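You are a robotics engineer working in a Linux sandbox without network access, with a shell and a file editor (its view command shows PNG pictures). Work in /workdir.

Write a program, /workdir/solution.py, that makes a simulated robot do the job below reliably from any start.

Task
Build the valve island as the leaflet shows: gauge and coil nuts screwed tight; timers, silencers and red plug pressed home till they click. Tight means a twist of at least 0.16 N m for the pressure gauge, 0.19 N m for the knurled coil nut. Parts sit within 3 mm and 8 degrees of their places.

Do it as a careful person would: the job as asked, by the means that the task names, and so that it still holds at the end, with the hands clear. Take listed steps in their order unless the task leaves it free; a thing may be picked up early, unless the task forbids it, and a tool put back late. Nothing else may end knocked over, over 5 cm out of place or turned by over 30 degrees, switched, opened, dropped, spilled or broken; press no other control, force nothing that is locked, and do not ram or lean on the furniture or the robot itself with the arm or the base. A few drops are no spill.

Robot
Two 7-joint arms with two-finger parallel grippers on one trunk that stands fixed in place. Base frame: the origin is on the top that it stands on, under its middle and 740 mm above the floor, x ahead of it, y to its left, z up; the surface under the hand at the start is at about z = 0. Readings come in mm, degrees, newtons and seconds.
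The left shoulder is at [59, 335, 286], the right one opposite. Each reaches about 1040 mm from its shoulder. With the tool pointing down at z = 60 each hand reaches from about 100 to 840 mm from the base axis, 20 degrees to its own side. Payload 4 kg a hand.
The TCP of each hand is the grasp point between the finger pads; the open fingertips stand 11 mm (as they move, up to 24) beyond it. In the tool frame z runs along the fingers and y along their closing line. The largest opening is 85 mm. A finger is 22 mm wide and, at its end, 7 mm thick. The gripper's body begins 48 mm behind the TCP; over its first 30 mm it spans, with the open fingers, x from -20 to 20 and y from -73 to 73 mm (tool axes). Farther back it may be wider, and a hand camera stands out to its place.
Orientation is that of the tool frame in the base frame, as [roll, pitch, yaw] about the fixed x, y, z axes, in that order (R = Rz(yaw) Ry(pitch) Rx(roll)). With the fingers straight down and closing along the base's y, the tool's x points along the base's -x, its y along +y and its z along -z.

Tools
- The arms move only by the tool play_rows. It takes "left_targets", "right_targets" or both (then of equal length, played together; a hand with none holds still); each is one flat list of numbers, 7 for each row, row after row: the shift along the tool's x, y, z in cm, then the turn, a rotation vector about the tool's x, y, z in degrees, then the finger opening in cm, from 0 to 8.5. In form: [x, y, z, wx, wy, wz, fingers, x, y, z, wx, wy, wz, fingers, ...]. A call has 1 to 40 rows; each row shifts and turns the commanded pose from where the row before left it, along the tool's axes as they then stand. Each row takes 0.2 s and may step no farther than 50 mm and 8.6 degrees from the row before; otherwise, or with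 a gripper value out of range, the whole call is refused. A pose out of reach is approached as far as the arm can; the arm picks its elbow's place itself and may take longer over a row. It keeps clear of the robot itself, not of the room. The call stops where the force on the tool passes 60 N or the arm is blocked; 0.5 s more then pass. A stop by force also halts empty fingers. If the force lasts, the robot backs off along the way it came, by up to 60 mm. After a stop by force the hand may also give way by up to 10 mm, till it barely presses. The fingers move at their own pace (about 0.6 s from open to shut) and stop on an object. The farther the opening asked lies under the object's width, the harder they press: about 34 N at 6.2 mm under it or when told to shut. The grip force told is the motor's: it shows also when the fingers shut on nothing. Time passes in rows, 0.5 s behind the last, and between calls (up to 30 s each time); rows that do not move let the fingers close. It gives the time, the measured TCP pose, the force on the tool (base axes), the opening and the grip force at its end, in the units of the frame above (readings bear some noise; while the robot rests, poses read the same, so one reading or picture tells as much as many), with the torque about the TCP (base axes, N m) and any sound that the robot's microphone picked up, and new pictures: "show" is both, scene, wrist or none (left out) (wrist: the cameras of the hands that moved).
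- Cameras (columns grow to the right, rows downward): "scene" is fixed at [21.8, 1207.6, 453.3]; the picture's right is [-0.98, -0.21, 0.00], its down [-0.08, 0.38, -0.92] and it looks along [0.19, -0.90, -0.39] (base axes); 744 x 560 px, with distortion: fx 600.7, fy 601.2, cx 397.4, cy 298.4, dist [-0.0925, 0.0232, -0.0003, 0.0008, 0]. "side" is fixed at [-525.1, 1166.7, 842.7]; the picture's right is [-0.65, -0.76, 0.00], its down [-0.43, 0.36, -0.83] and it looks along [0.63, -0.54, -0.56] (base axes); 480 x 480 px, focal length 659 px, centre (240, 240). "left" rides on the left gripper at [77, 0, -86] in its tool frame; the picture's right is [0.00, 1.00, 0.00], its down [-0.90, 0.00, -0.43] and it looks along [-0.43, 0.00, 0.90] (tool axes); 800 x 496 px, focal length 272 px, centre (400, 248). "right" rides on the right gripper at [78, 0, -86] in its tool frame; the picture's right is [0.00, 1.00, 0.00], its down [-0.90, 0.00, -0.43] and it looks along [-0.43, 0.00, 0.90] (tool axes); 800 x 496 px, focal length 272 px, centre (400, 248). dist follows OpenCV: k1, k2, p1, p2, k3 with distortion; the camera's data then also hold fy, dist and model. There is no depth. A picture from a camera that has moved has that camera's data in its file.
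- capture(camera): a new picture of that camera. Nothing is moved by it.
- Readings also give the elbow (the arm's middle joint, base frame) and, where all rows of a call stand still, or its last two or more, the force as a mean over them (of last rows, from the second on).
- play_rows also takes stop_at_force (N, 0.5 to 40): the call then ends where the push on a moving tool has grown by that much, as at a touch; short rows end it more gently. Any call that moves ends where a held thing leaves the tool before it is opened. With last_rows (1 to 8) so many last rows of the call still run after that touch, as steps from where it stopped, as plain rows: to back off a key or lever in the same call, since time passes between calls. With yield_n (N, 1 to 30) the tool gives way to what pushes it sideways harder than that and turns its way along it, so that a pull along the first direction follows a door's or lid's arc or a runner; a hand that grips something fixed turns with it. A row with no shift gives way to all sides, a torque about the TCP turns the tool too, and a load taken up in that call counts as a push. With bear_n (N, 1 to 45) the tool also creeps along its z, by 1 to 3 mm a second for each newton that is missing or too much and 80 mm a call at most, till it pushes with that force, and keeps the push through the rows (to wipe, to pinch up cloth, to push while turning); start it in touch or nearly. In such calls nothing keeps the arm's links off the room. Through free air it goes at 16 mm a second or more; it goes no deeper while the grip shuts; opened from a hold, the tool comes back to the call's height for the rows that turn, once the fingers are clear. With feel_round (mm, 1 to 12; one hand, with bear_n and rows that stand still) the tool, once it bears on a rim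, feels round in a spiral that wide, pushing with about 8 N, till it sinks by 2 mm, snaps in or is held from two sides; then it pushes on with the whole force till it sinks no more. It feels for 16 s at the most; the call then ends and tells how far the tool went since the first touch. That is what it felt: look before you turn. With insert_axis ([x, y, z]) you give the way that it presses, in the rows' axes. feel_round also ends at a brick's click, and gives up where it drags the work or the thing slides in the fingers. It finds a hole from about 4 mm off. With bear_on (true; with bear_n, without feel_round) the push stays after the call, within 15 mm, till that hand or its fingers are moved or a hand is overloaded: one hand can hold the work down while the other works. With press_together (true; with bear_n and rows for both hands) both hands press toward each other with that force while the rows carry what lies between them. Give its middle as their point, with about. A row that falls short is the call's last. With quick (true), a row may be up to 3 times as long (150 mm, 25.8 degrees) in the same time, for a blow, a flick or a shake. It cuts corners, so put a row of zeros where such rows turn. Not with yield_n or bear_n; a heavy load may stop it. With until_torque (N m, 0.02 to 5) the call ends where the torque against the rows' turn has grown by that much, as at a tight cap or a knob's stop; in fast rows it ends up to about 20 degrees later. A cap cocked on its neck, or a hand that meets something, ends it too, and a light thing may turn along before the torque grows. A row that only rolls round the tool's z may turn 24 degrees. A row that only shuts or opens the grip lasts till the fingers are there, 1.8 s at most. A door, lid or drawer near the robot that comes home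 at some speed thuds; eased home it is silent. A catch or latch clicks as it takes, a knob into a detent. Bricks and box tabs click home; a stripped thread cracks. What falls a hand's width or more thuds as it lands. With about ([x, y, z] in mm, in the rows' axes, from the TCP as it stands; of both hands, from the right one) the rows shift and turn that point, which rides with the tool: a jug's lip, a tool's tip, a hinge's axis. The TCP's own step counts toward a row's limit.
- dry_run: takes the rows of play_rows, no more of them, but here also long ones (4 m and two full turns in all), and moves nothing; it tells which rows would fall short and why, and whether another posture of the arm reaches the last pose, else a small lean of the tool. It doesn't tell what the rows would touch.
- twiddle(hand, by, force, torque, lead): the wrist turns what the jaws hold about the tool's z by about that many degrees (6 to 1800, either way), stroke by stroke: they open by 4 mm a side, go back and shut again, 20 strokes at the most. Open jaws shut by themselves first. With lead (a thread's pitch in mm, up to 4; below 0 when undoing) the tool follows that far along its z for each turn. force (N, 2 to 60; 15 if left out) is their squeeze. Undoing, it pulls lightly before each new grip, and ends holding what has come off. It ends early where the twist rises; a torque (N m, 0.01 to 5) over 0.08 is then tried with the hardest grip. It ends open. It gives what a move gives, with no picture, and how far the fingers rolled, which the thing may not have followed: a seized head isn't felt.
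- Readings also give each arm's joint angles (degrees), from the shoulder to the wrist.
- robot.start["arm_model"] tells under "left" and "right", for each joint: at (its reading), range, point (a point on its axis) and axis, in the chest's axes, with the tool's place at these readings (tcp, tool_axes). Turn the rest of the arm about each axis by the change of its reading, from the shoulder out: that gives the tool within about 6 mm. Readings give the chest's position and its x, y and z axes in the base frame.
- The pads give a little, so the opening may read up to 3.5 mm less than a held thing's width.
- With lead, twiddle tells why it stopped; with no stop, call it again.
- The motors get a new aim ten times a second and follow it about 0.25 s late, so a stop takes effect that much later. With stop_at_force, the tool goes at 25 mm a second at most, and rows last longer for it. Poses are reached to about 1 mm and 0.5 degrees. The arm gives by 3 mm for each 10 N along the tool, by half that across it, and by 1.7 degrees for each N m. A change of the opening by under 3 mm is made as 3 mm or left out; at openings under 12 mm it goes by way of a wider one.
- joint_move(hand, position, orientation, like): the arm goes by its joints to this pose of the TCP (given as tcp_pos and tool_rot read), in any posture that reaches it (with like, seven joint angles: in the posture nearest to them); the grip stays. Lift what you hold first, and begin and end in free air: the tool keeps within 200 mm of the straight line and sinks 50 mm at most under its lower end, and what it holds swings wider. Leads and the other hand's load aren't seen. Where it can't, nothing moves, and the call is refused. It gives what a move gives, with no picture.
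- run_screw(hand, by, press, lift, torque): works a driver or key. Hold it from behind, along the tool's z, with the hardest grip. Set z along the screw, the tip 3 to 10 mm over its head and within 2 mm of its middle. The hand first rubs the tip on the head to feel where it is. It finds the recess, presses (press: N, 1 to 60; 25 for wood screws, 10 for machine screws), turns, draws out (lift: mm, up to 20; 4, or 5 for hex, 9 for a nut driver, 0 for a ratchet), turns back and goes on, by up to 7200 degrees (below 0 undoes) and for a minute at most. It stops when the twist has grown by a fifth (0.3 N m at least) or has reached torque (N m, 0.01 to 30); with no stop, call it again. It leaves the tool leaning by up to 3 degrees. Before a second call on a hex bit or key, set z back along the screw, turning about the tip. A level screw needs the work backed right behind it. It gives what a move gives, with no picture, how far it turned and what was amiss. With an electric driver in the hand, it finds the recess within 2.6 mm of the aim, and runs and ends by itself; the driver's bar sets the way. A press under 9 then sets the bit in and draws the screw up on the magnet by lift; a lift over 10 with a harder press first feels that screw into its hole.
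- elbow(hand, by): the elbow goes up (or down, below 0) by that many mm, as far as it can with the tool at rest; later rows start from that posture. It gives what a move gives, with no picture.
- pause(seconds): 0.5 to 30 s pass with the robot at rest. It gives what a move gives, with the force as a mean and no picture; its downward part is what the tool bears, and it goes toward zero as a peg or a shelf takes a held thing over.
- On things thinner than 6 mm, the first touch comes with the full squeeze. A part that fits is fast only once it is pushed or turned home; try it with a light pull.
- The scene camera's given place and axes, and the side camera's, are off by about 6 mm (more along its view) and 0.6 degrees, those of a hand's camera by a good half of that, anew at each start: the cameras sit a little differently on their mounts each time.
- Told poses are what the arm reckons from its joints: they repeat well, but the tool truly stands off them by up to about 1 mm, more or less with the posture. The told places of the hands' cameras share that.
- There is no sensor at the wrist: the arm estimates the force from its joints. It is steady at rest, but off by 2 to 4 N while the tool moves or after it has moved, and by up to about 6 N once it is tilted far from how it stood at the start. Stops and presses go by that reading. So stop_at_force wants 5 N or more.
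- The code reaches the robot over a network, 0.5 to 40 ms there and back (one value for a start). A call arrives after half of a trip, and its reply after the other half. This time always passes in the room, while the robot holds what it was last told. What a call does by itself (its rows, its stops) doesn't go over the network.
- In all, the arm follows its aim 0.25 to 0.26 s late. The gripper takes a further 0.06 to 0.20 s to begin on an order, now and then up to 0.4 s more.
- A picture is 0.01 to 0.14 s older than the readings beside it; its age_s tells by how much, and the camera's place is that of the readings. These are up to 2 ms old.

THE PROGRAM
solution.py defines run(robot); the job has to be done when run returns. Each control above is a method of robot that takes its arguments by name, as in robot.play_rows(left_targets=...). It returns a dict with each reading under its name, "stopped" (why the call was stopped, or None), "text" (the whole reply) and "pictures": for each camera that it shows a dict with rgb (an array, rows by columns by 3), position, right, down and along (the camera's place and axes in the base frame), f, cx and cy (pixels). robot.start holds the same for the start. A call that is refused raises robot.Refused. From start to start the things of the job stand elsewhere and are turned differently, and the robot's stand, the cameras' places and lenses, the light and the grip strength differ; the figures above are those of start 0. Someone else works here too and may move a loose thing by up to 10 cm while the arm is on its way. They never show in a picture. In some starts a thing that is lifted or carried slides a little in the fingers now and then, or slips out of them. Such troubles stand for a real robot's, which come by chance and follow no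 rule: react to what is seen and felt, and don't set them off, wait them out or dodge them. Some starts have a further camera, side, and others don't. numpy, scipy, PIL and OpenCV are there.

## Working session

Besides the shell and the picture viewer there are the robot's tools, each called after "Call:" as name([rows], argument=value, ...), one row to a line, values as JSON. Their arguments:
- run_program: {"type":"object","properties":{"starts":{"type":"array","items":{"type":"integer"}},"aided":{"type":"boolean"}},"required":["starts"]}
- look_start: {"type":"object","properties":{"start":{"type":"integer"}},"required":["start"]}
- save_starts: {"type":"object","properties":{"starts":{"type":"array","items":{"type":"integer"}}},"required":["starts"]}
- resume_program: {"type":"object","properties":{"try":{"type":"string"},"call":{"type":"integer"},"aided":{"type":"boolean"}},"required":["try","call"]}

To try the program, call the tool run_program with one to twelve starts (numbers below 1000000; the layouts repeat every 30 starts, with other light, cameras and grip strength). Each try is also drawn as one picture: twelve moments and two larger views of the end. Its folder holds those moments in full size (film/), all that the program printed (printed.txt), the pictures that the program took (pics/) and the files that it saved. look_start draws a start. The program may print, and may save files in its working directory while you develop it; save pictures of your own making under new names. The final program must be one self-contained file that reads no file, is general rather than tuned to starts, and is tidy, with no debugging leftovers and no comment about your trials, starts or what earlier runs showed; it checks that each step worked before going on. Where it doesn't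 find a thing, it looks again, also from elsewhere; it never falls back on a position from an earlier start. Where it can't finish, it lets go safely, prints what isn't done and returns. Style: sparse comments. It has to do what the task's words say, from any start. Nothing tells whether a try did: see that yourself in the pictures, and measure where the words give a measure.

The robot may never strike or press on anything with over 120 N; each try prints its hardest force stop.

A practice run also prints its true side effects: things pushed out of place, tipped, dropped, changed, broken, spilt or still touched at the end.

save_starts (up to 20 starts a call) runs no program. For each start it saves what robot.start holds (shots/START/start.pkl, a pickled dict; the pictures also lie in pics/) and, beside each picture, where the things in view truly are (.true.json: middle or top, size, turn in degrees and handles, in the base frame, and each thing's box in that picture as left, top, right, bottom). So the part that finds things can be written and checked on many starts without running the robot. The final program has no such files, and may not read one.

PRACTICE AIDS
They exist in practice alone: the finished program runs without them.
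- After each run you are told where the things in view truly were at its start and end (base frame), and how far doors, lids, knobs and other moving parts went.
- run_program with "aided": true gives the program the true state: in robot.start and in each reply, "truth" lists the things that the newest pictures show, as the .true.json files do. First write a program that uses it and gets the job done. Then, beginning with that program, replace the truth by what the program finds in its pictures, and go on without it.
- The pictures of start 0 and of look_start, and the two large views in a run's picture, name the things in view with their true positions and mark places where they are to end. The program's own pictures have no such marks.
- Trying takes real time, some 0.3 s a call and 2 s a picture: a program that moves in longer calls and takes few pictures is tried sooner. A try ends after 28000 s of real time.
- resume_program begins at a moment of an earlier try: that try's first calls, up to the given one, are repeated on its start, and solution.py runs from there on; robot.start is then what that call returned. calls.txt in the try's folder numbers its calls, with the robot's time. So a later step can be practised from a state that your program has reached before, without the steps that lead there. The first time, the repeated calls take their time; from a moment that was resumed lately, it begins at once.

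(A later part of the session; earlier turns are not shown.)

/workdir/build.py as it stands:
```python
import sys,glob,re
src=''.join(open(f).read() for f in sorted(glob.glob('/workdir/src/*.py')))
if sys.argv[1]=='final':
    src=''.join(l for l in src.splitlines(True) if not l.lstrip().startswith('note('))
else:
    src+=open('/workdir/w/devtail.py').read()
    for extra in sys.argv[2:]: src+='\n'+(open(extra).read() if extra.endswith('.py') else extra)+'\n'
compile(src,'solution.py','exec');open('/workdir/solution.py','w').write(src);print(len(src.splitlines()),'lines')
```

```bash
cd /workdir && grep -v '^     ' runs/038_start74/log.txt | awk '/pick.*coil nut/{n++} n==1' | grep -A1 -B3 '^stroke' | cut -c1-210 | tail -50; cat runs/043_start463/printed.txt
```

```text
   . 150 t342 l n2 [302.9,622.8,93.6] e [0.2,1.4,-2.8] 0.2 F [-0.2,-1.3,0.8] Tz 0.06 w 34.00 q [-32,29,25,117,-20,38,-125]
   . 151 t343 l n1 [302.2,621.4,97.1] e [-0.5,-0.0,0.7] 0.2 F [-0.2,-0.6,-0.3] Tz 0.03 w 34.00 q [-32,28,26,117,-19,38,-125]
   . 152 t348 l n14 [302.4,620.3,95.7] e [-0.4,-1.1,0.3] 0.5 F [1.3,-3.3,1.7] Tz 0.12 w 24.80 q [-94,51,-71,115,58,60,100]
stroke 300.00 False 1730.03 [-0.18, -0.03, 0.12] 26.90  
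   . 153 t353 l n17 [302.6,620.7,95.8] e [-0.1,-0.7,-0.6] 0.4 F [-2.0,-0.8,0.2] Tz 0.11 w 34.70 q [-2,51,79,118,-58,64,-86]
   . 154 t358 l n14 [302.5,620.8,95.2] e [-0.3,-0.6,-0.2] 0.4 F [-0.4,-2.3,1.2] Tz -0.09 w 24.80 q [-95,55,-76,115,61,65,97]
stroke 300.00 False 1430.03 [0.16, -0.03, -0.09] 27.20  
   . 155 t363 l n17 [302.7,621.0,96.0] e [-0.0,-0.4,-0.4] 0.4 F [-0.5,-0.6,-0.1] Tz 0.09 w 34.70 q [-2,53,81,118,-59,66,-85]
   . 156 t368 l n14 [302.7,620.9,94.7] e [-0.1,-0.5,-0.7] 0.4 F [1.1,-3.6,0.5] Tz 0.18 w 24.80 q [-95,56,-77,115,62,66,96]
stroke 300.00 False 1130.03 [0.24, 0.03, 0.18] 26.90  
   . 157 t373 l n17 [302.9,621.4,95.5] e [0.2,-0.0,-0.9] 0.3 F [-0.6,-1.3,1.5] Tz 0.00 w 34.70 q [-3,49,76,118,-56,62,-87]
   . 158 t378 l n14 [302.6,621.3,94.5] e [-0.2,-0.1,-0.9] 0.3 F [-0.3,-2.0,0.8] Tz -0.03 w 24.80 q [-95,54,-75,115,61,64,97]
stroke 300.00 False 830.03 [0.23, -0.07, -0.03] 26.70  
   . 159 t383 l n17 [303.2,621.9,95.6] e [0.5,0.5,-0.8] 0.2 F [-0.8,-1.0,0.4] Tz 0.05 w 34.70 q [-3,49,76,118,-56,62,-88]
   . 160 t388 l n14 [302.5,620.4,94.2] e [-0.3,-1.0,-1.2] 0.5 F [1.5,-4.9,0.5] Tz 0.06 w 24.80 q [-95,56,-77,115,62,66,96]
stroke 300.00 False 530.03 [-0.07, 0.08, 0.06] 27.00  
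   . 161 t394 l n17 [302.9,621.7,95.4] e [0.2,0.3,-1.0] 0.5 F [-0.3,-2.2,1.2] Tz 0.01 w 34.70 q [-2,51,78,118,-58,64,-86]
   . 162 t398 l n14 [302.6,620.8,93.3] e [-0.2,-0.6,-2.1] 0.7 F [1.0,-3.6,0.2] Tz 0.05 w 24.80 q [-94,51,-71,115,58,60,100]
stroke 300.00 False 230.03 [-0.05, -0.18, 0.05] 26.60  
   . 163 t404 l n17 [303.1,621.2,95.1] e [0.4,-0.2,-1.3] 0.3 F [-0.4,-1.0,1.3] Tz 0.06 w 34.70 q [-3,48,75,118,-55,61,-89]
   . 164 t408 l n14 [302.2,621.4,94.3] e [-0.6,-0.0,-1.1] 66.9 F [-1.2,-0.3,0.6] Tz 0.10 w 24.50 q [-76,33,-35,116,29,40,61] STOP the torque grew by the amount asked;
stroke 230.77 True -0.74 [0.07, -0.11, 0.1] 26.80  
   . 165 t412 l n13 [303.1,621.6,96.3] e [0.4,0.2,-0.1] 0.3 F [-0.8,0.0,0.6] Tz -0.01 w 35.60 q [-3,49,77,118,-56,63,-87]
   . 166 t415 l n17 [303.2,621.3,96.1] e [0.5,-0.2,0.1] 98.0 F [-0.8,0.1,1.7] Tz -0.03 w 24.50 q [-5,46,72,118,-53,58,-68] STOP the torque grew by the amount asked;
stroke 22.50 True -23.24 [0.08, -0.18, -0.03] 26.90  
   . 167 t416 l n3 [302.7,621.7,96.0] e [-0.0,0.3,-0.4] 0.6 F [-0.5,-0.2,0.3] Tz 0.10 w 35.60 q [-1,55,84,118,-61,70,-83]
   . 168 t422 l n17 [302.9,621.3,96.1] e [0.2,-0.2,0.1] 35.6 F [-2.0,-0.1,0.7] Tz 0.01 w 24.50 q [-7,42,66,118,-49,55,-10] STOP the torque grew by the amount asked;
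stroke 82.50 True -105.74 [0.01, -0.28, 0.01] 26.60  
   . 169 t424 l n6 [303.3,621.2,96.1] e [0.6,-0.2,-0.3] 0.3 F [-1.1,0.1,1.1] Tz 0.09 w 35.60 q [0,61,90,118,-64,77,-79]
   . 170 t429 l n17 [302.6,621.7,96.0] e [-0.1,0.2,0.0] 34.1 F [-0.6,0.9,-0.3] Tz 0.01 w 24.50 q [-3,49,76,118,-56,62,-1] STOP the torque grew by the amount asked;
stroke 82.50 True -188.24 [0.07, -0.04, 0.01] 26.80  
   . 171 t432 l n6 [302.8,621.5,96.0] e [0.1,0.1,-0.4] 0.4 F [-0.9,-1.1,0.6] Tz 0.08 w 34.70 q [-1,71,100,118,-69,89,-75]
   . 172 t435 l n17 [302.9,621.2,95.9] e [0.2,-0.3,-0.1] 62.9 F [-0.1,-0.8,0.5] Tz -0.05 w 24.50 q [-1,64,92,118,-66,80,-20] STOP the torque grew by the amount asked;
stroke 60.00 True -248.24 [0.02, 0.02, -0.05] 26.20  
   . 173 t437 l n4 [302.6,621.9,96.1] e [-0.1,0.5,-0.3] 0.5 F [-0.8,0.1,1.0] Tz -0.01 w 34.70 q [-1,73,101,118,-69,91,-74]
   . 174 t440 l n17 [302.3,621.1,96.1] e [-0.4,-0.4,0.1] 96.3 F [-2.3,-0.6,0.4] Tz 0.06 w 24.50 q [-1,69,98,118,-68,86,-52] STOP the torque grew by the amount asked;
stroke 22.50 True -270.74 [0.16, -0.21, 0.06] 26.70  
   . 175 t442 l n3 [302.6,621.4,96.6] e [-0.1,-0.0,0.2] 0.4 F [-2.0,-0.2,1.2] Tz 0.01 w 35.60 q [-1,73,102,118,-70,92,-74]
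   . 176 t444 l n17 [302.8,621.0,96.3] e [0.1,-0.5,0.3] 93.8 F [-1.0,-0.7,0.7] Tz 0.08 w 24.50 q [-1,70,99,118,-69,88,-48] STOP the torque grew by the amount asked;
stroke 22.50 True -293.24 [0.06, -0.15, 0.08] 26.80  
   . 177 t446 l n3 [302.9,621.7,96.9] e [0.2,0.3,0.5] 0.3 F [-0.5,-0.4,-0.1] Tz 0.02 w 35.60 q [-1,74,103,118,-70,93,-73]
   . 178 t451 l n21 [302.7,621.7,96.0] e [-0.0,0.2,0.1] 0.6 F [-0.2,0.7,-1.5] Tz 0.21 w 24.80 q [-1,56,84,118,-61,70,67]
stroke 150.00 False -443.24 [-0.08, -0.25, 0.21] 27.00  LAST
   . 179 t453 l n1 [302.9,621.5,96.8] e [0.2,0.0,0.9] 0.2 F [-1.0,-0.6,0.6] Tz 0.09 w 34.70 q [-1,56,84,118,-60,70,67]
```

```bash
cd /workdir && python build.py dev "MAXFAIL=20"
```

```text
1794 lines
```

Call:
run_program(starts=[98,91,95,124,125,126,127,128,129,130,131,132], aided=true)

```text
start 98: the program ran to its end; ended at 1105 s after 505 calls; force stops 0; side effects: none; picture: runs/044_start98/film.png
truly, at the start (base frame, mm): black solenoid coil middle [442.0, 266.0, 18.0], turned 85.0 degrees; black solenoid coil middle [474.0, -77.0, 18.0], turned -177.0 degrees; black solenoid coil middle [449.0, 85.0, 18.0], turned -136.0 degrees; bronze silencer middle [178.0, 397.0, 8.0], turned -139.0 degrees; bronze silencer middle [344.0, 183.0, 8.0], turned -107.0 degrees; red blanking plug middle [467.0, 374.0, 7.0], turned 164.0 degrees; pressure gauge middle [130.0, 264.0, 19.0], turned 170.0 degrees; knurled coil nut middle [130.0, 185.0, 7.0], turned -62.0 degrees; yellow cycle timer middle [113.0, -52.0, 15.0], turned -37.0 degrees; knurled coil nut middle [372.0, -30.0, 7.0], turned -158.0 degrees; yellow cycle timer middle [245.0, -22.0, 15.0], turned 6.0 degrees; knurled coil nut middle [402.0, 154.0, 7.0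], turned -59.0 degrees; yellow cycle timer middle [97.0, 127.0, 15.0], turned 5.0 degrees; leaflet middle [614.0, 165.0, 133.0], turned -90.0 degrees; brass thumb nut middle [392.0, -150.0, 7.0], turned 180.0 degrees; brass anvil middle [331.0, -165.0, 8.0], turned -90.0 degrees
truly, at the end (base frame, mm): black solenoid coil middle [286.0, 165.0, 50.0], turned -90.0 degrees; black solenoid coil middle [286.0, 109.0, 50.0], turned -90.0 degrees; black solenoid coil middle [286.0, 221.0, 50.0], turned -90.0 degrees; bronze silencer middle [217.0, 238.0, 46.0], turned -130.0 degrees; bronze silencer middle [217.0, 92.0, 46.0], turned 57.0 degrees; red blanking plug middle [217.0, 195.0, 37.0], turned -147.0 degrees; pressure gauge middle [217.0, 145.0, 45.0], turned -115.0 degrees; knurled coil nut middle [302.0, 165.0, 75.0], turned -106.0 degrees; yellow cycle timer middle [270.0, 165.0, 67.0], turned -90.0 degrees; knurled coil nut middle [302.0, 109.0, 75.0], turned -158.0 degrees; yellow cycle timer middle [270.0, 221.0, 67.0], turned 90.0 degrees; knurled coil nut middle [302.0, 221.0, 75.0], turned -73.0 degrees; yellow cycle timer middle [270.0, 109.0, 67.0], turned -90.0 degrees; small green gauge cup middle [392.0, -596.0, 38.0], turned -90.0 degrees; clamp sleeve middle [314.0, -630.0, 30.0], turned -90.0 degrees; grey console deck middle [393.0, -440.0, 5.0], turned -90.0 degrees
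Trying again: the coil nut slipped out of the fingers.
Trying again: no coil nut is to be seen.
Trying again: the silencer slipped out of the fingers.

start 91: the program ran to its end; ended at 1000 s after 434 calls; force stops 0; side effects: none; picture: runs/044_start91/film.png
truly, at the start (base frame, mm): black solenoid coil middle [109.0, 98.0, 18.0], turned 115.0 degrees; black solenoid coil middle [438.0, 30.0, 18.0], turned 177.0 degrees; black solenoid coil middle [449.0, 136.0, 18.0], turned -104.0 degrees; bronze silencer middle [176.0, 344.0, 8.0], turned -68.0 degrees; bronze silencer middle [148.0, 216.0, 8.0], turned 5.0 degrees; red blanking plug middle [336.0, 220.0, 7.0], turned -124.0 degrees; pressure gauge middle [281.0, 447.0, 20.0], turned 179.0 degrees; knurled coil nut middle [178.0, -87.0, 7.0], turned 107.0 degrees; yellow cycle timer middle [368.0, 150.0, 15.0], turned 57.0 degrees; knurled coil nut middle [325.0, 74.0, 7.0], turned 92.0 degrees; yellow cycle timer middle [212.0, 77.0, 15.0], turned -4.0 degrees; knurled coil nut middle [267.0, 30.0, 7.0], turned 166.0 degrees; yellow cycle timer middle [409.0, 296.0, 15.0], turned -26.0 degrees; brass thumb nut middle [392.0, -100.0, 7.0], turned 180.0 degrees; brass anvil middle [331.0, -115.0, 8.0], turned -90.0 degrees; blue riser middle [270.0, -132.0, 32.0], turned -90.0 degrees
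truly, at the end (base frame, mm): black solenoid coil middle [286.0, 215.0, 50.0], turned -90.0 degrees; black solenoid coil middle [286.0, 271.0, 50.0], turned -90.0 degrees; black solenoid coil middle [286.0, 159.0, 50.0], turned -90.0 degrees; bronze silencer middle [217.0, 142.0, 46.0], turned -66.0 degrees; bronze silencer middle [217.0, 288.0, 46.0], turned -142.0 degrees; red blanking plug middle [217.0, 245.0, 37.0], turned 169.0 degrees; pressure gauge middle [217.0, 195.0, 45.0], turned -123.0 degrees; knurled coil nut middle [302.0, 215.0, 75.0], turned 125.0 degrees; yellow cycle timer middle [270.0, 159.0, 67.0], turned 90.0 degrees; knurled coil nut middle [302.0, 159.0, 75.0], turned 125.0 degrees; yellow cycle timer middle [270.0, 215.0, 67.0], turned -90.0 degrees; knurled coil nut middle [302.0, 271.0, 75.0], turned 155.0 degrees; yellow cycle timer middle [270.0, 271.0, 67.0], turned 89.0 degrees; small green gauge cup middle [392.0, -546.0, 38.0], turned -90.0 degrees; clamp sleeve middle [314.0, -580.0, 30.0], turned -90.0 degrees; clamp sleeve middle [314.0, -635.0, 30.0], turned -90.0 degrees
Trying again: the right hand didn't get to its place.

start 95: the program ran to its end; ended at 933 s after 413 calls; force stops 0; side effects: none; picture: runs/044_start95/film.png
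truly, at the start (base frame, mm): black solenoid coil middle [121.0, 231.0, 18.0], turned -69.0 degrees; black solenoid coil middle [256.0, -37.0, 18.0], turned 131.0 degrees; black solenoid coil middle [394.0, 265.0, 18.0], turned 81.0 degrees; bronze silencer middle [344.0, 139.0, 8.0], turned -113.0 degrees; bronze silencer middle [135.0, 385.0, 8.0], turned 30.0 degrees; red blanking plug middle [150.0, 157.0, 7.0], turned -179.0 degrees; pressure gauge middle [156.0, 318.0, 19.0], turned 11.0 degrees; knurled coil nut middle [166.0, -20.0, 7.0], turned 145.0 degrees; yellow cycle timer middle [127.0, 101.0, 15.0], turned -124.0 degrees; knurled coil nut middle [346.0, 38.0, 7.0], turned -173.0 degrees; yellow cycle timer middle [459.0, 92.0, 15.0], turned -125.0 degrees; knurled coil nut middle [408.0, 167.0, 7.0], turned 32.0 degrees; yellow cycle timer middle [413.0, -40.0, 15.0], turned 11.0 degrees; brass thumb nut middle [392.0, -150.0, 7.0], turned 180.0 degrees; leaflet middle [605.0, 183.0, 133.0], turned -90.0 degrees; brass anvil middle [331.0, -165.0, 8.0], turned -90.0 degrees
truly, at the end (base frame, mm): black solenoid coil middle [286.0, 165.0, 50.0], turned -90.0 degrees; black solenoid coil middle [286.0, 109.0, 50.0], turned -90.0 degrees; black solenoid coil middle [286.0, 221.0, 50.0], turned -90.0 degrees; bronze silencer middle [217.0, 238.0, 46.0], turned -165.0 degrees; bronze silencer middle [217.0, 92.0, 46.0], turned -133.0 degrees; red blanking plug middle [217.0, 195.0, 37.0], turned 166.0 degrees; pressure gauge middle [217.0, 145.0, 45.0], turned 41.0 degrees; knurled coil nut middle [302.0, 165.0, 75.0], turned -164.0 degrees; yellow cycle timer middle [270.0, 221.0, 67.0], turned -90.0 degrees; knurled coil nut middle [302.0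, 221.0, 75.0], turned -166.0 degrees; yellow cycle timer middle [270.0, 165.0, 67.0], turned -90.0 degrees; knurled coil nut middle [302.0, 109.0, 75.0], turned -66.0 degrees; yellow cycle timer middle [270.0, 109.0, 67.0], turned 90.0 degrees; small green gauge cup middle [392.0, -596.0, 38.0], turned -90.0 degrees; clamp sleeve middle [314.0, -630.0, 30.0], turned -90.0 degrees; grey console deck middle [393.0, -440.0, 5.0], turned -90.0 degrees

start 124: the program ran to its end; ended at 1048 s after 439 calls; force stops 0; side effects: none; picture: runs/044_start124/film.png
truly, at the start (base frame, mm): black solenoid coil middle [357.0, 200.0, 18.0], turned -12.0 degrees; black solenoid coil middle [102.0, -21.0, 18.0], turned 67.0 degrees; black solenoid coil middle [114.0, 64.0, 18.0], turned 10.0 degrees; bronze silencer middle [416.0, 414.0, 8.0], turned 52.0 degrees; bronze silencer middle [225.0, 431.0, 8.0], turned 180.0 degrees; red blanking plug middle [350.0, 119.0, 7.0], turned 22.0 degrees; pressure gauge middle [217.0, 347.0, 19.0], turned 75.0 degrees; knurled coil nut middle [298.0, 139.0, 7.0], turned 36.0 degrees; yellow cycle timer middle [271.0, 9.0, 15.0], turned -121.0 degrees; knurled coil nut middle [351.0, -20.0, 7.0], turned 102.0 degrees; yellow cycle timer middle [203.0, 40.0, 15.0], turned -174.0 degrees; knurled coil nut middle [289.0, 291.0, 7.0], turned 91.0 degrees; yellow cycle timer middle [98.0, 229.0, 15.0], turned 24.0 degrees; brass thumb nut middle [342.0, -100.0, 7.0], turned 180.0 degrees; leaflet middle [564.0, 215.0, 133.0], turned -90.0 degrees; brass anvil middle [281.0, -115.0, 8.0], turned -90.0 degrees
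truly, at the end (base frame, mm): black solenoid coil middle [236.0, 271.0, 50.0], turned -90.0 degrees; black solenoid coil middle [237.0, 215.0, 50.0], turned -90.0 degrees; black solenoid coil middle [236.0, 159.0, 50.0], turned -90.0 degrees; bronze silencer middle [167.0, 142.0, 46.0], turned -177.0 degrees; bronze silencer middle [167.0, 288.0, 46.0], turned 71.0 degrees; red blanking plug middle [167.0, 245.0, 37.0], turned -118.0 degrees; pressure gauge middle [167.0, 195.0, 45.0], turned 45.0 degrees; knurled coil nut middle [252.0, 215.0, 75.0], turned 48.0 degrees; yellow cycle timer middle [220.0, 159.0, 67.0], turned -90.0 degrees; knurled coil nut middle [252.0, 159.0, 75.0], turned 68.0 degrees; yellow cycle timer middle [220.0, 271.0, 67.0], turned -90.0 degrees; knurled coil nut middle [252.0, 271.0, 75.0], turned 58.0 degrees; yellow cycle timer middle [220.0, 215.0, 67.0], turned -90.0 degrees; small green gauge cup middle [342.0, -546.0, 38.0], turned -90.0 degrees; clamp sleeve middle [264.0, -580.0, 30.0], turned -90.0 degrees; leaflet middle [564.0, -390.0, 133.0], turned -90.0 degrees
Trying again: the coil slipped out of the fingers.
Trying again: the silencer slipped in the fingers.

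start 125: the program ran to its end; ended at 968 s after 423 calls; force stops 0; side effects: none; picture: runs/044_start125/film.png
truly, at the start (base frame, mm): black solenoid coil middle [121.0, 231.0, 18.0], turned -69.0 degrees; black solenoid coil middle [256.0, -37.0, 18.0], turned 131.0 degrees; black solenoid coil middle [394.0, 265.0, 18.0], turned 81.0 degrees; bronze silencer middle [344.0, 139.0, 8.0], turned -113.0 degrees; bronze silencer middle [135.0, 385.0, 8.0], turned 30.0 degrees; red blanking plug middle [150.0, 157.0, 7.0], turned -179.0 degrees; pressure gauge middle [156.0, 318.0, 19.0], turned 11.0 degrees; knurled coil nut middle [166.0, -20.0, 7.0], turned 145.0 degrees; yellow cycle timer middle [127.0, 101.0, 15.0], turned -124.0 degrees; knurled coil nut middle [346.0, 38.0, 7.0], turned -173.0 degrees; yellow cycle timer middle [459.0, 92.0, 15.0], turned -125.0 degrees; knurled coil nut middle [408.0, 167.0, 7.0], turned 32.0 degrees; yellow cycle timer middle [413.0, -40.0, 15.0], turned 11.0 degrees; brass thumb nut middle [392.0, -150.0, 7.0], turned 180.0 degrees; brass anvil middle [331.0, -165.0, 8.0], turned -90.0 degrees; leaflet middle [605.0, 183.0, 133.0], turned -90.0 degrees
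truly, at the end (base frame, mm): black solenoid coil middle [286.0, 165.0, 50.0], turned -91.0 degrees; black solenoid coil middle [286.0, 221.0, 50.0], turned -90.0 degrees; black solenoid coil middle [286.0, 109.0, 50.0], turned -90.0 degrees; bronze silencer middle [217.0, 238.0, 46.0], turned 134.0 degrees; bronze silencer middle [217.0, 92.0, 46.0], turned -134.0 degrees; red blanking plug middle [217.0, 195.0, 37.0], turned -147.0 degrees; pressure gauge middle [217.0, 145.0, 45.0], turned 41.0 degrees; knurled coil nut middle [302.0, 221.0, 75.0], turned 96.0 degrees; yellow cycle timer middle [270.0, 109.0, 67.0], turned -91.0 degrees; knurled coil nut middle [302.0, 165.0, 75.0], turned -154.0 degrees; yellow cycle timer middle [270.0, 221.0, 67.0], turned -90.0 degrees; knurled coil nut middle [302.0, 109.0, 75.0], turned 51.0 degrees; yellow cycle timer middle [270.0, 165.0, 67.0], turned 90.0 degrees; small green gauge cup middle [392.0, -596.0, 38.0], turned -90.0 degrees; clamp sleeve middle [314.0, -630.0, 30.0], turned -90.0 degrees; grey console deck middle [393.0, -440.0, 5.0], turned -90.0 degrees
Trying again: the coil nut isn't where it was seen.

start 126: the program ran to its end; ended at 1089 s after 462 calls; force stops 0; side effects: none; picture: runs/044_start126/film.png
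truly, at the start (base frame, mm): black solenoid coil middle [239.0, 12.0, 18.0], turned -31.0 degrees; black solenoid coil middle [106.0, 131.0, 18.0], turned 9.0 degrees; black solenoid coil middle [84.0, 244.0, 18.0], turned 69.0 degrees; bronze silencer middle [369.0, 356.0, 8.0], turned 69.0 degrees; bronze silencer middle [326.0, 334.0, 8.0], turned -103.0 degrees; red blanking plug middle [408.0, 219.0, 7.0], turned -11.0 degrees; pressure gauge middle [325.0, 229.0, 19.0], turned 84.0 degrees; knurled coil nut middle [281.0, 105.0, 7.0], turned -104.0 degrees; yellow cycle timer middle [143.0, -49.0, 15.0], turned 13.0 degrees; knurled coil nut middle [306.0, 38.0, 7.0], turned 74.0 degrees; yellow cycle timer middle [297.0, 169.0, 15.0], turned -93.0 degrees; knurled coil nut middle [173.0, 52.0, 7.0], turned 145.0 degrees; yellow cycle timer middle [368.0, 143.0, 15.0], turned -113.0 degrees; brass thumb nut middle [342.0, -100.0, 7.0], turned 180.0 degrees; brass anvil middle [281.0, -115.0, 8.0], turned -90.0 degrees; datum ball middle [342.0, -162.0, 22.0], turned 180.0 degrees
truly, at the end (base frame, mm): black solenoid coil middle [236.0, 159.0, 50.0], turned -90.0 degrees; black solenoid coil middle [236.0, 271.0, 50.0], turned -90.0 degrees; black solenoid coil middle [236.0, 215.0, 50.0], turned -90.0 degrees; bronze silencer middle [167.0, 288.0, 46.0], turned 85.0 degrees; bronze silencer middle [167.0, 142.0, 46.0], turned -169.0 degrees; red blanking plug middle [167.0, 245.0, 37.0], turned -163.0 degrees; pressure gauge middle [167.0, 195.0, 45.0], turned 83.0 degrees; knurled coil nut middle [252.0, 271.0, 75.0], turned -116.0 degrees; yellow cycle timer middle [221.0, 272.0, 67.0], turned 90.0 degrees; knurled coil nut middle [252.0, 159.0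, 75.0], turned 64.0 degrees; yellow cycle timer middle [220.0, 215.0, 67.0], turned -91.0 degrees; knurled coil nut middle [252.0, 215.0, 75.0], turned 162.0 degrees; yellow cycle timer middle [220.0, 159.0, 67.0], turned -90.0 degrees; small green gauge cup middle [342.0, -546.0, 38.0], turned -90.0 degrees; clamp sleeve middle [264.0, -580.0, 30.0], turned -90.0 degrees; leaflet middle [564.0, -390.0, 133.0], turned -90.0 degrees

start 127: the program ran to its end; ended at 1067 s after 488 calls; force stops 0; side effects: none; picture: runs/044_start127/film.png
truly, at the start (base frame, mm): black solenoid coil middle [383.0, 604.0, 18.0], turned -27.0 degrees; black solenoid coil middle [197.0, 417.0, 18.0], turned -127.0 degrees; black solenoid coil middle [404.0, 437.0, 18.0], turned -105.0 degrees; bronze silencer middle [454.0, 577.0, 8.0], turned -129.0 degrees; bronze silencer middle [156.0, 788.0, 8.0], turned 24.0 degrees; red blanking plug middle [124.0, 602.0, 7.0], turned -121.0 degrees; pressure gauge middle [325.0, 691.0, 20.0], turned -1.0 degrees; knurled coil nut middle [161.0, 254.0, 7.0], turned 172.0 degrees; yellow cycle timer middle [298.0, 309.0, 15.0], turned 154.0 degrees; knurled coil nut middle [176.0, 596.0, 7.0], turned -68.0 degrees; yellow cycle timer middle [386.0, 506.0, 15.0], turned -162.0 degrees; knurled coil nut middle [23.0, 417.0, 7.0], turned -1.0 degrees; yellow cycle timer middle [301.0, 409.0, 15.0], turned 77.0 degrees; large red gauge cup middle [392.0, 116.0, 38.0], turned -90.0 degrees; grey console deck middle [393.0, -40.0, 5.0], turned -90.0 degrees; leaflet middle [614.0, -40.0, 133.0], turned -90.0 degrees
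truly, at the end (base frame, mm): black solenoid coil middle [286.0, 509.0, 50.0], turned -90.0 degrees; black solenoid coil middle [286.0, 565.0, 50.0], turned -89.0 degrees; black solenoid coil middle [287.0, 621.0, 50.0], turned -90.0 degrees; bronze silencer middle [217.0, 492.0, 46.0], turned 40.0 degrees; bronze silencer middle [217.0, 638.0, 46.0], turned 137.0 degrees; red blanking plug middle [217.0, 595.0, 37.0], turned 143.0 degrees; pressure gauge middle [217.0, 545.0, 45.0], turned 86.0 degrees; knurled coil nut middle [302.0, 565.0, 75.0], turned 178.0 degrees; yellow cycle timer middle [270.0, 565.0, 67.0], turned -90.0 degrees; knurled coil nut middle [302.0, 621.0, 75.0], turned -122.0 degrees; yellow cycle timer middle [271.0, 621.0, 67.0], turned -90.0 degrees; knurled coil nut middle [302.0, 509.0, 75.0], turned -42.0 degrees; yellow cycle timer middle [270.0, 509.0, 67.0], turned 90.0 degrees; leaflet middle [453.0, -725.0, 133.0], turned -90.0 degrees; clamp sleeve middle [314.0, -285.0, 30.0], turned -90.0 degrees
Trying again: the coil slipped out of the fingers.
Trying again: the silencer doesn't find its way in.
Trying again: the silencer slipped out of the fingers.

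start 128: the program ran to its end; ended at 1056 s after 464 calls; force stops 0; side effects: none; picture: runs/044_start128/film.png
truly, at the start (base frame, mm): black solenoid coil middle [442.0, 266.0, 18.0], turned 85.0 degrees; black solenoid coil middle [474.0, -77.0, 18.0], turned -177.0 degrees; black solenoid coil middle [449.0, 85.0, 18.0], turned -136.0 degrees; bronze silencer middle [178.0, 397.0, 8.0], turned -139.0 degrees; bronze silencer middle [344.0, 183.0, 8.0], turned -107.0 degrees; red blanking plug middle [467.0, 374.0, 7.0], turned 164.0 degrees; pressure gauge middle [130.0, 264.0, 19.0], turned 170.0 degrees; knurled coil nut middle [130.0, 185.0, 7.0], turned -62.0 degrees; yellow cycle timer middle [113.0, -52.0, 15.0], turned -37.0 degrees; knurled coil nut middle [372.0, -30.0, 7.0], turned -158.0 degrees; yellow cycle timer middle [245.0, -22.0, 15.0], turned 6.0 degrees; knurled coil nut middle [402.0, 154.0, 7.0], turned -59.0 degrees; yellow cycle timer middle [97.0, 127.0, 15.0], turned 5.0 degrees; brass thumb nut middle [392.0, -150.0, 7.0], turned 180.0 degrees; brass anvil middle [331.0, -165.0, 8.0], turned -90.0 degrees; leaflet middle [614.0, 165.0, 133.0], turned -90.0 degrees
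truly, at the end (base frame, mm): black solenoid coil middle [286.0, 165.0, 50.0], turned -91.0 degrees; black solenoid coil middle [287.0, 109.0, 50.0], turned -90.0 degrees; black solenoid coil middle [286.0, 221.0, 50.0], turned -90.0 degrees; bronze silencer middle [217.0, 238.0, 46.0], turned -116.0 degrees; bronze silencer middle [217.0, 92.0, 46.0], turned -124.0 degrees; red blanking plug middle [217.0, 195.0, 37.0], turned 171.0 degrees; pressure gauge middle [217.0, 145.0, 45.0], turned 82.0 degrees; knurled coil nut middle [302.0, 221.0, 75.0], turned -89.0 degrees; yellow cycle timer middle [270.0, 166.0, 67.0], turned -90.0 degrees; knurled coil nut middle [302.0, 109.0, 75.0], turned -149.0 degrees; yellow cycle timer middle [270.0, 221.0, 67.0], turned 90.0 degrees; knurled coil nut middle [302.0, 165.0, 75.0], turned 18.0 degrees; yellow cycle timer middle [270.0, 109.0, 67.0], turned -90.0 degrees; small green gauge cup middle [392.0, -596.0, 38.0], turned -90.0 degrees; clamp sleeve middle [314.0, -630.0, 30.0], turned -90.0 degrees; grey console deck middle [393.0, -440.0, 5.0], turned -90.0 degrees
Trying again: the pressure gauge isn't between the fingers.
Trying again: the right hand didn't get to its place.

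start 129: the program ran to its end; ended at 950 s after 432 calls; force stops 0; side effects: none; picture: runs/044_start129/film.png
truly, at the start (base frame, mm): black solenoid coil middle [301.0, 435.0, 18.0], turned 140.0 degrees; black solenoid coil middle [129.0, 713.0, 18.0], turned 153.0 degrees; black solenoid coil middle [445.0, 516.0, 18.0], turned -5.0 degrees; bronze silencer middle [487.0, 635.0, 8.0], turned 112.0 degrees; bronze silencer middle [346.0, 628.0, 8.0], turned -54.0 degrees; red blanking plug middle [453.0, 759.0, 7.0], turned 4.0 degrees; pressure gauge middle [222.0, 792.0, 19.0], turned 32.0 degrees; knurled coil nut middle [227.0, 323.0, 7.0], turned -14.0 degrees; yellow cycle timer middle [165.0, 439.0, 15.0], turned 26.0 degrees; knurled coil nut middle [389.0, 473.0, 7.0], turned -117.0 degrees; yellow cycle timer middle [117.0, 602.0, 15.0], turned -29.0 degrees; knurled coil nut middle [382.0, 315.0, 7.0], turned 43.0 degrees; yellow cycle timer middle [254.0, 261.0, 15.0], turned -98.0 degrees; large red gauge cup middle [392.0, 116.0, 38.0], turned -90.0 degrees; grey console deck middle [393.0, -40.0, 5.0], turned -90.0 degrees; leaflet middle [614.0, -40.0, 133.0], turned -90.0 degrees
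truly, at the end (base frame, mm): black solenoid coil middle [286.0, 565.0, 50.0], turned -89.0 degrees; black solenoid coil middle [286.0, 621.0, 50.0], turned -90.0 degrees; black solenoid coil middle [286.0, 509.0, 50.0], turned -90.0 degrees; bronze silencer middle [217.0, 492.0, 46.0], turned -36.0 degrees; bronze silencer middle [217.0, 638.0, 46.0], turned 132.0 degrees; red blanking plug middle [217.0, 595.0, 37.0], turned 180.0 degrees; pressure gauge middle [217.0, 545.0, 45.0], turned 61.0 degrees; knurled coil nut middle [302.0, 565.0, 75.0], turned -7.0 degrees; yellow cycle timer middle [270.0, 509.0, 67.0], turned -90.0 degrees; knurled coil nut middle [302.0, 621.0, 75.0], turned -118.0 degrees; yellow cycle timer middle [270.0, 621.0, 67.0], turned 90.0 degrees; knurled coil nut middle [302.0, 509.0, 75.0], turned 63.0 degrees; yellow cycle timer middle [270.0, 565.0, 67.0], turned -91.0 degrees; leaflet middle [454.0, -725.0, 133.0], turned -90.0 degrees; clamp sleeve middle [314.0, -285.0, 30.0], turned -90.0 degrees
Trying again: the coil nut isn't where it was seen.
Trying again: the coil nut slipped out of the fingers.

start 130: the program ran to its end; ended at 950 s after 411 calls; force stops 0; side effects: none; picture: runs/044_start130/film.png
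truly, at the start (base frame, mm): black solenoid coil middle [403.0, 621.0, 18.0], turned -4.0 degrees; black solenoid coil middle [466.0, 586.0, 18.0], turned -20.0 degrees; black solenoid coil middle [456.0, 498.0, 18.0], turned 3.0 degrees; bronze silencer middle [235.0, 779.0, 8.0], turned 1.0 degrees; bronze silencer middle [153.0, 595.0, 8.0], turned 72.0 degrees; red blanking plug middle [446.0, 715.0, 7.0], turned -40.0 degrees; pressure gauge middle [164.0, 746.0, 19.0], turned -178.0 degrees; knurled coil nut middle [93.0, 427.0, 7.0], turned -62.0 degrees; yellow cycle timer middle [290.0, 394.0, 15.0], turned 9.0 degrees; knurled coil nut middle [288.0, 325.0, 7.0], turned -155.0 degrees; yellow cycle timer middle [384.0, 484.0, 15.0], turned 163.0 degrees; knurled coil nut middle [372.0, 374.0, 7.0], turned 77.0 degrees; yellow cycle timer middle [153.0, 665.0, 15.0], turned 106.0 degrees; large red gauge cup middle [392.0, 116.0, 38.0], turned -90.0 degrees; grey console deck middle [393.0, -40.0, 5.0], turned -90.0 degrees; blue riser middle [270.0, 160.0, 32.0], turned -90.0 degrees
truly, at the end (base frame, mm): black solenoid coil middle [286.0, 509.0, 50.0], turned -90.0 degrees; black solenoid coil middle [287.0, 565.0, 50.0], turned -90.0 degrees; black solenoid coil middle [286.0, 621.0, 50.0], turned -90.0 degrees; bronze silencer middle [217.0, 492.0, 46.0], turned -71.0 degrees; bronze silencer middle [217.0, 638.0, 46.0], turned 131.0 degrees; red blanking plug middle [217.0, 595.0, 37.0], turned -177.0 degrees; pressure gauge middle [217.0, 545.0, 45.0], turned 122.0 degrees; knurled coil nut middle [302.0, 509.0, 75.0], turned -62.0 degrees; yellow cycle timer middle [271.0, 565.0, 67.0], turned 90.0 degrees; knurled coil nut middle [302.0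, 621.0, 75.0], turned -122.0 degrees; yellow cycle timer middle [270.0, 509.0, 67.0], turned 91.0 degrees; knurled coil nut middle [302.0, 565.0, 75.0], turned 92.0 degrees; yellow cycle timer middle [270.0, 621.0, 67.0], turned 89.0 degrees; leaflet middle [453.0, -725.0, 133.0], turned -90.0 degrees; clamp sleeve middle [314.0, -285.0, 30.0], turned -90.0 degrees
Trying again: the silencer doesn't find its way in.

start 131: the program ran to its end; ended at 1001 s after 463 calls; force stops 0; side effects: none; picture: runs/044_start131/film.png
truly, at the start (base frame, mm): black solenoid coil middle [437.0, 696.0, 18.0], turned 13.0 degrees; black solenoid coil middle [172.0, 375.0, 18.0], turned -52.0 degrees; black solenoid coil middle [336.0, 373.0, 18.0], turned -105.0 degrees; bronze silencer middle [143.0, 685.0, 8.0], turned 87.0 degrees; bronze silencer middle [426.0, 807.0, 8.0], turned 31.0 degrees; red blanking plug middle [175.0, 627.0, 7.0], turned 36.0 degrees; pressure gauge middle [317.0, 796.0, 19.0], turned -165.0 degrees; knurled coil nut middle [463.0, 422.0, 7.0], turned 56.0 degrees; yellow cycle timer middle [142.0, 550.0, 15.0], turned 73.0 degrees; knurled coil nut middle [248.0, 325.0, 7.0], turned 96.0 degrees; yellow cycle timer middle [372.0, 486.0, 15.0], turned 51.0 degrees; knurled coil nut middle [361.0, 554.0, 7.0], turned 135.0 degrees; yellow cycle timer middle [278.0, 275.0, 15.0], turned 41.0 degrees; large red gauge cup middle [392.0, 116.0, 38.0], turned -90.0 degrees; grey console deck middle [393.0, -40.0, 5.0], turned -90.0 degrees; leaflet middle [614.0, -40.0, 133.0], turned -90.0 degrees
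truly, at the end (base frame, mm): black solenoid coil middle [286.0, 621.0, 50.0], turned -90.0 degrees; black solenoid coil middle [287.0, 509.0, 50.0], turned -91.0 degrees; black solenoid coil middle [286.0, 565.0, 50.0], turned -90.0 degrees; bronze silencer middle [217.0, 638.0, 46.0], turned 133.0 degrees; bronze silencer middle [217.0, 492.0, 46.0], turned 155.0 degrees; red blanking plug middle [217.0, 595.0, 37.0], turned -171.0 degrees; pressure gauge middle [217.0, 545.0, 45.0], turned -166.0 degrees; knurled coil nut middle [302.0, 565.0, 75.0], turned 30.0 degrees; yellow cycle timer middle [270.0, 621.0, 67.0], turned 90.0 degrees; knurled coil nut middle [302.0, 621.0, 75.0], turned 143.0 degrees; yellow cycle timer middle [271.0, 509.0, 67.0], turned 90.0 degrees; knurled coil nut middle [302.0, 509.0, 75.0], turned -133.0 degrees; yellow cycle timer middle [270.0, 565.0, 67.0], turned 89.0 degrees; leaflet middle [453.0, -725.0, 133.0], turned -90.0 degrees; clamp sleeve middle [314.0, -285.0, 30.0], turned -90.0 degrees
Trying again: the coil isn't where it was seen.
Trying again: the coil isn't where it was seen.
Trying again: the silencer slipped out of the fingers.
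Trying again: the silencer doesn't find its way in.

start 132: the program ran to its end; ended at 1027 s after 483 calls; force stops 0; side effects: none; picture: runs/044_start132/film.png
truly, at the start (base frame, mm): black solenoid coil middle [33.0, 604.0, 18.0], turned -74.0 degrees; black solenoid coil middle [350.0, 488.0, 18.0], turned -75.0 degrees; black solenoid coil middle [48.0, 488.0, 18.0], turned -149.0 degrees; bronze silencer middle [184.0, 395.0, 8.0], turned 140.0 degrees; bronze silencer middle [420.0, 470.0, 8.0], turned 79.0 degrees; red blanking plug middle [129.0, 669.0, 7.0], turned -108.0 degrees; pressure gauge middle [371.0, 602.0, 19.0], turned 89.0 degrees; knurled coil nut middle [348.0, 367.0, 7.0], turned 144.0 degrees; yellow cycle timer middle [227.0, 331.0, 15.0], turned -99.0 degrees; knurled coil nut middle [149.0, 328.0, 7.0], turned -101.0 degrees; yellow cycle timer middle [410.0, 362.0, 15.0], turned -74.0 degrees; knurled coil nut middle [5.0, 240.0, 7.0], turned 106.0 degrees; yellow cycle timer middle [399.0, 554.0, 15.0], turned 31.0 degrees; leaflet middle [564.0, 515.0, 133.0], turned -90.0 degrees; large red gauge cup middle [342.0, 66.0, 38.0], turned -90.0 degrees; datum ball middle [342.0, 138.0, 22.0], turned 180.0 degrees
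truly, at the end (base frame, mm): black solenoid coil middle [237.0, 459.0, 50.0], turned -90.0 degrees; black solenoid coil middle [236.0, 571.0, 50.0], turned -90.0 degrees; black solenoid coil middle [236.0, 515.0, 50.0], turned -90.0 degrees; bronze silencer middle [167.0, 442.0, 46.0], turned -24.0 degrees; bronze silencer middle [167.0, 588.0, 46.0], turned 178.0 degrees; red blanking plug middle [167.0, 545.0, 37.0], turned 175.0 degrees; pressure gauge middle [167.0, 495.0, 45.0], turned 90.0 degrees; knurled coil nut middle [252.0, 515.0, 75.0], turned -106.0 degrees; yellow cycle timer middle [221.0, 459.0, 67.0], turned -90.0 degrees; knurled coil nut middle [252.0, 459.0, 75.0], turned -36.0 degrees; yellow cycle timer middle [220.0, 515.0, 67.0], turned -90.0 degrees; knurled coil nut middle [252.0, 571.0, 75.0], turned -161.0 degrees; yellow cycle timer middle [220.0, 571.0, 67.0], turned 90.0 degrees; clamp sleeve middle [264.0, -335.0, 30.0], turned -90.0 degrees; leaflet middle [403.0, -775.0, 133.0], turned -90.0 degrees; blue clamp finger middle [342.0, -329.0, 5.0], turned -90.0 degrees
```

```bash
cd /workdir && cp w/final_043.py solution.py; grep -v '^     ' runs/044_start98/log.txt | grep -v '^   \. ' | awk '/coil nut slipped/{on=1} on{print; n++} n>60{exit}' | cut -c1-170; grep -v '^     ' runs/044_start98/log.txt | grep -B5 'coil nut slipped' | cut -c1-220
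```

```text
!! Trying again: the coil nut slipped out of the fingers.
== checkpoint 210 fitted 6 cpu 56
view 27 <[353.1, 29.7, 148.9] z[0.0, 0.0, -1.0] x[-0.5, 0.87, -0.0]> [0.04,-0.03,0.0] [0.26,-0.77,0.04]
view 28 <[238.3, 191.0, 147.7] z[-0.0, -0.0, -1.0] x[-0.87, 0.5, 0.0]> [-0.0,-0.0,0.04] [0.25,-0.38,-0.1]
view 29 <[270.9, 14.9, 129.5] z[0.3, 0.17, -0.94] x[0.81, 0.47, 0.34]> [-0.02,-0.07,0.06] [-1.24,-1.27,-0.34]
view 30 <[457.5, 8.1, 151.4] z[-0.22, -0.13, -0.97] x[0.83, 0.49, -0.26]> [0.03,-0.03,-0.08] [-0.72,-0.83,0.1]
view 31 <[270.6, 276.2, 127.7] z[0.01, 0.34, -0.94] x[0.0, 0.94, 0.34]> [0.06,-0.02,0.01] [-0.33,-1.29,-0.06]
view 32 <[120.2, -52.8, 129.4] z[-0.3, 0.17, -0.94] x[-0.81, 0.47, 0.35]> [0.0,-0.05,-0.03] [0.13,-0.44,-0.24]
view 33 <[246.9, -147.0, 207.9] z[-0.0, 0.35, -0.94] x[0.0, 0.94, 0.35]> [-0.01,-0.01,-0.0] [-0.18,-1.63,-0.32]
view 34 <[99.9, 195.8, 129.7] z[-0.34, -0.0, -0.94] x[-0.94, -0.0, 0.34]> [0.04,-0.01,-0.05] [0.67,0.14,-0.42]
view 35 <[220.6, 272.6, 207.0] z[0.0, 0.34, -0.94] x[0.0, 0.94, 0.34]> [-0.0,-0.05,0.03] [-0.52,-1.16,-0.12]
view 36 <[481.4, 177.7, 141.3] z[0.17, 0.3, -0.94] x[0.47, 0.82, 0.34]> [0.02,-0.06,-0.01] [-0.69,-0.97,-0.29]
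  rests 1:0.21 1:0.25 0:0.16 2:0.19
inspect coil nut [519.41,244.81,11.56] [522.55,245.4,11.56] 0.25
view 37 <[382.1, -73.3, 148.0] z[0.0, -0.0, -1.0] x[-0.0, 1.0, -0.0]> [-0.04,0.01,-0.06] [-0.32,-1.16,-0.04]
view 38 <[442.7, 266.8, 129.9] z[-0.17, 0.29, -0.94] x[-0.47, 0.82, 0.34]> [0.06,-0.02,-0.05] [0.45,-0.87,-0.6]
view 39 <[41.9, 196.8, 151.0] z[0.22, 0.13, -0.97] x[-0.84, -0.48, -0.26]> [0.01,-0.08,-0.02] [-0.19,0.31,0.19]
view 40 <[508.7, -224.7, 162.0] z[0.23, -0.13, -0.97] x[-0.84, 0.48, -0.26]> [-0.07,-0.01,0.0] [-0.09,-0.36,-0.09]
  rests 1:0.15 1:0.22 0:0.13 2:0.12
inspect coil nut [518.2,-230.26,12.0] [526.56,-231.73,12.0] 0.22
view 41 <[508.7, -224.7, 162.0] z[0.23, -0.13, -0.97] x[-0.84, 0.48, -0.26]> [-0.07,-0.0,0.01] [-0.2,-0.35,-0.1]
local base [0.0,0.0,0.0] 0.00
height coil nut [0.0,0.0,0.0] 0.00 0.00
view 42 <[342.7, 41.0, 203.6] z[-0.18, 0.3, -0.94] x[-0.47, 0.81, 0.34]> [-0.03,-0.04,-0.0] [0.38,-1.16,-0.07]
local base [0.41,-0.27,0.01] 0.74
height coil nut [0.06,-0.17,4.26] 0.05 0.08
trouble 
!! Trying again: no coil nut is to be seen.
== checkpoint 242 fitted 6 cpu 78
view 43 <[320.0, -63.5, 129.6] z[-0.17, 0.3, -0.94] x[-0.47, 0.82, 0.34]> [0.0,0.02,0.0] [0.06,-0.9,-0.38]
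view 44 <[263.6, 137.6, 149.9] z[0.22, 0.13, -0.97] x[-0.84, -0.48, -0.26]> [0.04,-0.05,0.02] [-0.17,-0.27,0.27]
view 45 <[256.4, 296.5, 129.8] z[-0.0, 0.35, -0.94] x[0.0, 0.94, 0.35]> [0.03,-0.06,0.01] [-0.41,-1.25,-0.47]
view 46 <[355.9, 60.6, 151.8] z[-0.13, -0.22, -0.97] x[0.48, 0.84, -0.26]> [-0.06,-0.04,-0.0] [-0.48,-0.76,-0.01]
view 47 <[377.2, 241.2, 127.9] z[0.3, -0.18, -0.94] x[0.81, -0.47, 0.35]> [-0.02,-0.09,-0.02] [-1.67,-0.16,-0.4]
view 48 <[172.0, -66.3, 129.9] z[-0.3, 0.17, -0.94] x[-0.82, 0.47, 0.34]> [-0.03,-0.09,-0.02] [0.6,-0.7,-0.23]
found coil nut [241.67,-109.29,12.0] <[237.1, -104.0, 12.0] z[0.66, -0.76, -0.0] x[-0.0, -0.0, 1.0]> 0.46
pick right coil nut [241.67,-109.29,12.0] cost 77.84 <[233.8, -100.2, 28.9] z[0.17, -0.2, -0.97] x[-0.63, 0.73, -0.26]> [67.0,34.0,131.0,-34.0,25.0,-32.0] None 25 10
view 49 <[234.0, -100.3, 84.0] z[0.17, -0.2, -0.97] x[-0.63, 0.73, -0.26]> [-0.04,-0.03,-0.05] [-0.17,-0.69,0.22]
  rests 1:0.43 1:0.22 0:0.13 2:0.12
confirm coil nut [-0.24,0.04,-0.03] 1.91 0.43 
put False <[379.3, -21.2, 12.0] z[0.87, -0.5, 0.0] x[-0.0, 0.0, 1.0]> cost 76.30 <[375.2, -18.8, 28.8] z[0.22, -0.13, -0.97] x[-0.84, 0.48, -0.26]> [55.0,41.0,110.0,-30.0
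view 50 <[374.8, -19.1, 73.7] z[0.22, -0.13, -0.97] x[-0.84, 0.48, -0.26]> [0.03,0.02,0.02] [-0.23,-0.06,0.41]
   truth in hand [0.06,-0.02,0.12] -120.00 90
in hand [0.09,0.01,-0.45] [0.02,-0.63,0.06] [14.22,13.11,12.81,4.22,4.95,5.03] 
== checkpoint 269 fitted 6 cpu 94
pick right coil nut [385.51,-25.03,12.0] cost 36.42 <[400.6, -33.9, 29.1] z[-0.43, 0.25, -0.87] x[-0.75, 0.43, 0.5]> [25.0,52.0,91.0,29.0,59.0,-145.0] None 25 10
view 51 <[401.2, -33.7, 83.4] z[-0.43, 0.25, -0.87] x[-0.75, 0.44, 0.5]> [-0.04,-0.0,0.04] [0.48,-0.71,-0.41]
  rests 1:0.41 1:0.38 0:0.18 2:0.18
confirm coil nut [0.76,0.57,-0.02] 0.89 0.41 
put True <[302.2, 109.2, 68.1] z[-0.0, -0.0, 1.0] x[1.0, 0.0, 0.0]> cost 33.39 <[284.9, 109.2, 92.7] z[0.87, 0.0, -0.5] x[-0.5, -0.0, -0.87]> [96.0,52.0,108.0,-74.0,64.0,
view 52 <[285.2, 109.6, 114.7] z[0.87, 0.01, -0.5] x[-0.5, 0.0, -0.87]> [0.0,0.09,-0.03] [-1.46,-0.16,0.23]
   truth in hand [-1.5,-0.76,-0.07] -127.00 1
in hand [0.15,0.12,0.05] [-0.03,0.15,0.06] [13.01,7.27,4.48,8.98,11.21,5.41] 
local base [0.27,-0.12,-0.32] 0.51
enter [0.18,0.68,-1.34] 
let go at 8.04 False
stroke 300.00 False 1885.00 [-0.16, -0.05, -0.02] 38.50  
stroke 300.00 False 1585.00 [0.12, -0.02, 0.01] 38.50  
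stroke 300.00 False 1285.00 [0.03, 0.36, 0.03] 39.40  
stroke 300.00 False 985.00 [-0.13, 0.01, -0.05] 39.30  
stroke 300.00 False 685.00 [0.22, 0.08, 0.06] 38.60  
   . 207 t522 r n2 [370.8,-22.6,29.2] e [-0.7,0.0,-0.3] 0.2 F [1.3,1.1,2.1] Tz 0.09 w 35.10 q [34,50,-28,95,36,57,10]
   . 208 t524 r n1 [371.3,-22.5,29.6] e [-0.2,0.1,0.1] 0.2 F [0.7,0.9,1.8] Tz 0.01 w 24.70 q [34,50,-28,95,36,57,10]
put True <[302.2, 109.2, 68.1] z[-0.0, -0.0, 1.0] x[1.0, 0.0, 0.0]> cost 21.98 <[297.1, 114.3, 97.6] z[0.18, -0.18, -0.97] x[-0.68, 0.68, -0.26]> [70.0,43.0,86.0,-16.0,59.0,-56.0]
   . 209 t525 r n11 [338.7,52.4,121.9] e [41.6,-61.9,3.0] 20.7 F [0.9,-0.5,1.4] Tz -0.10 w 0.00 q [41,45,-36,87,37,71,26] STOP the held thing left the tool; the co
trouble 
!! Trying again: the coil nut slipped out of the fingers.
```

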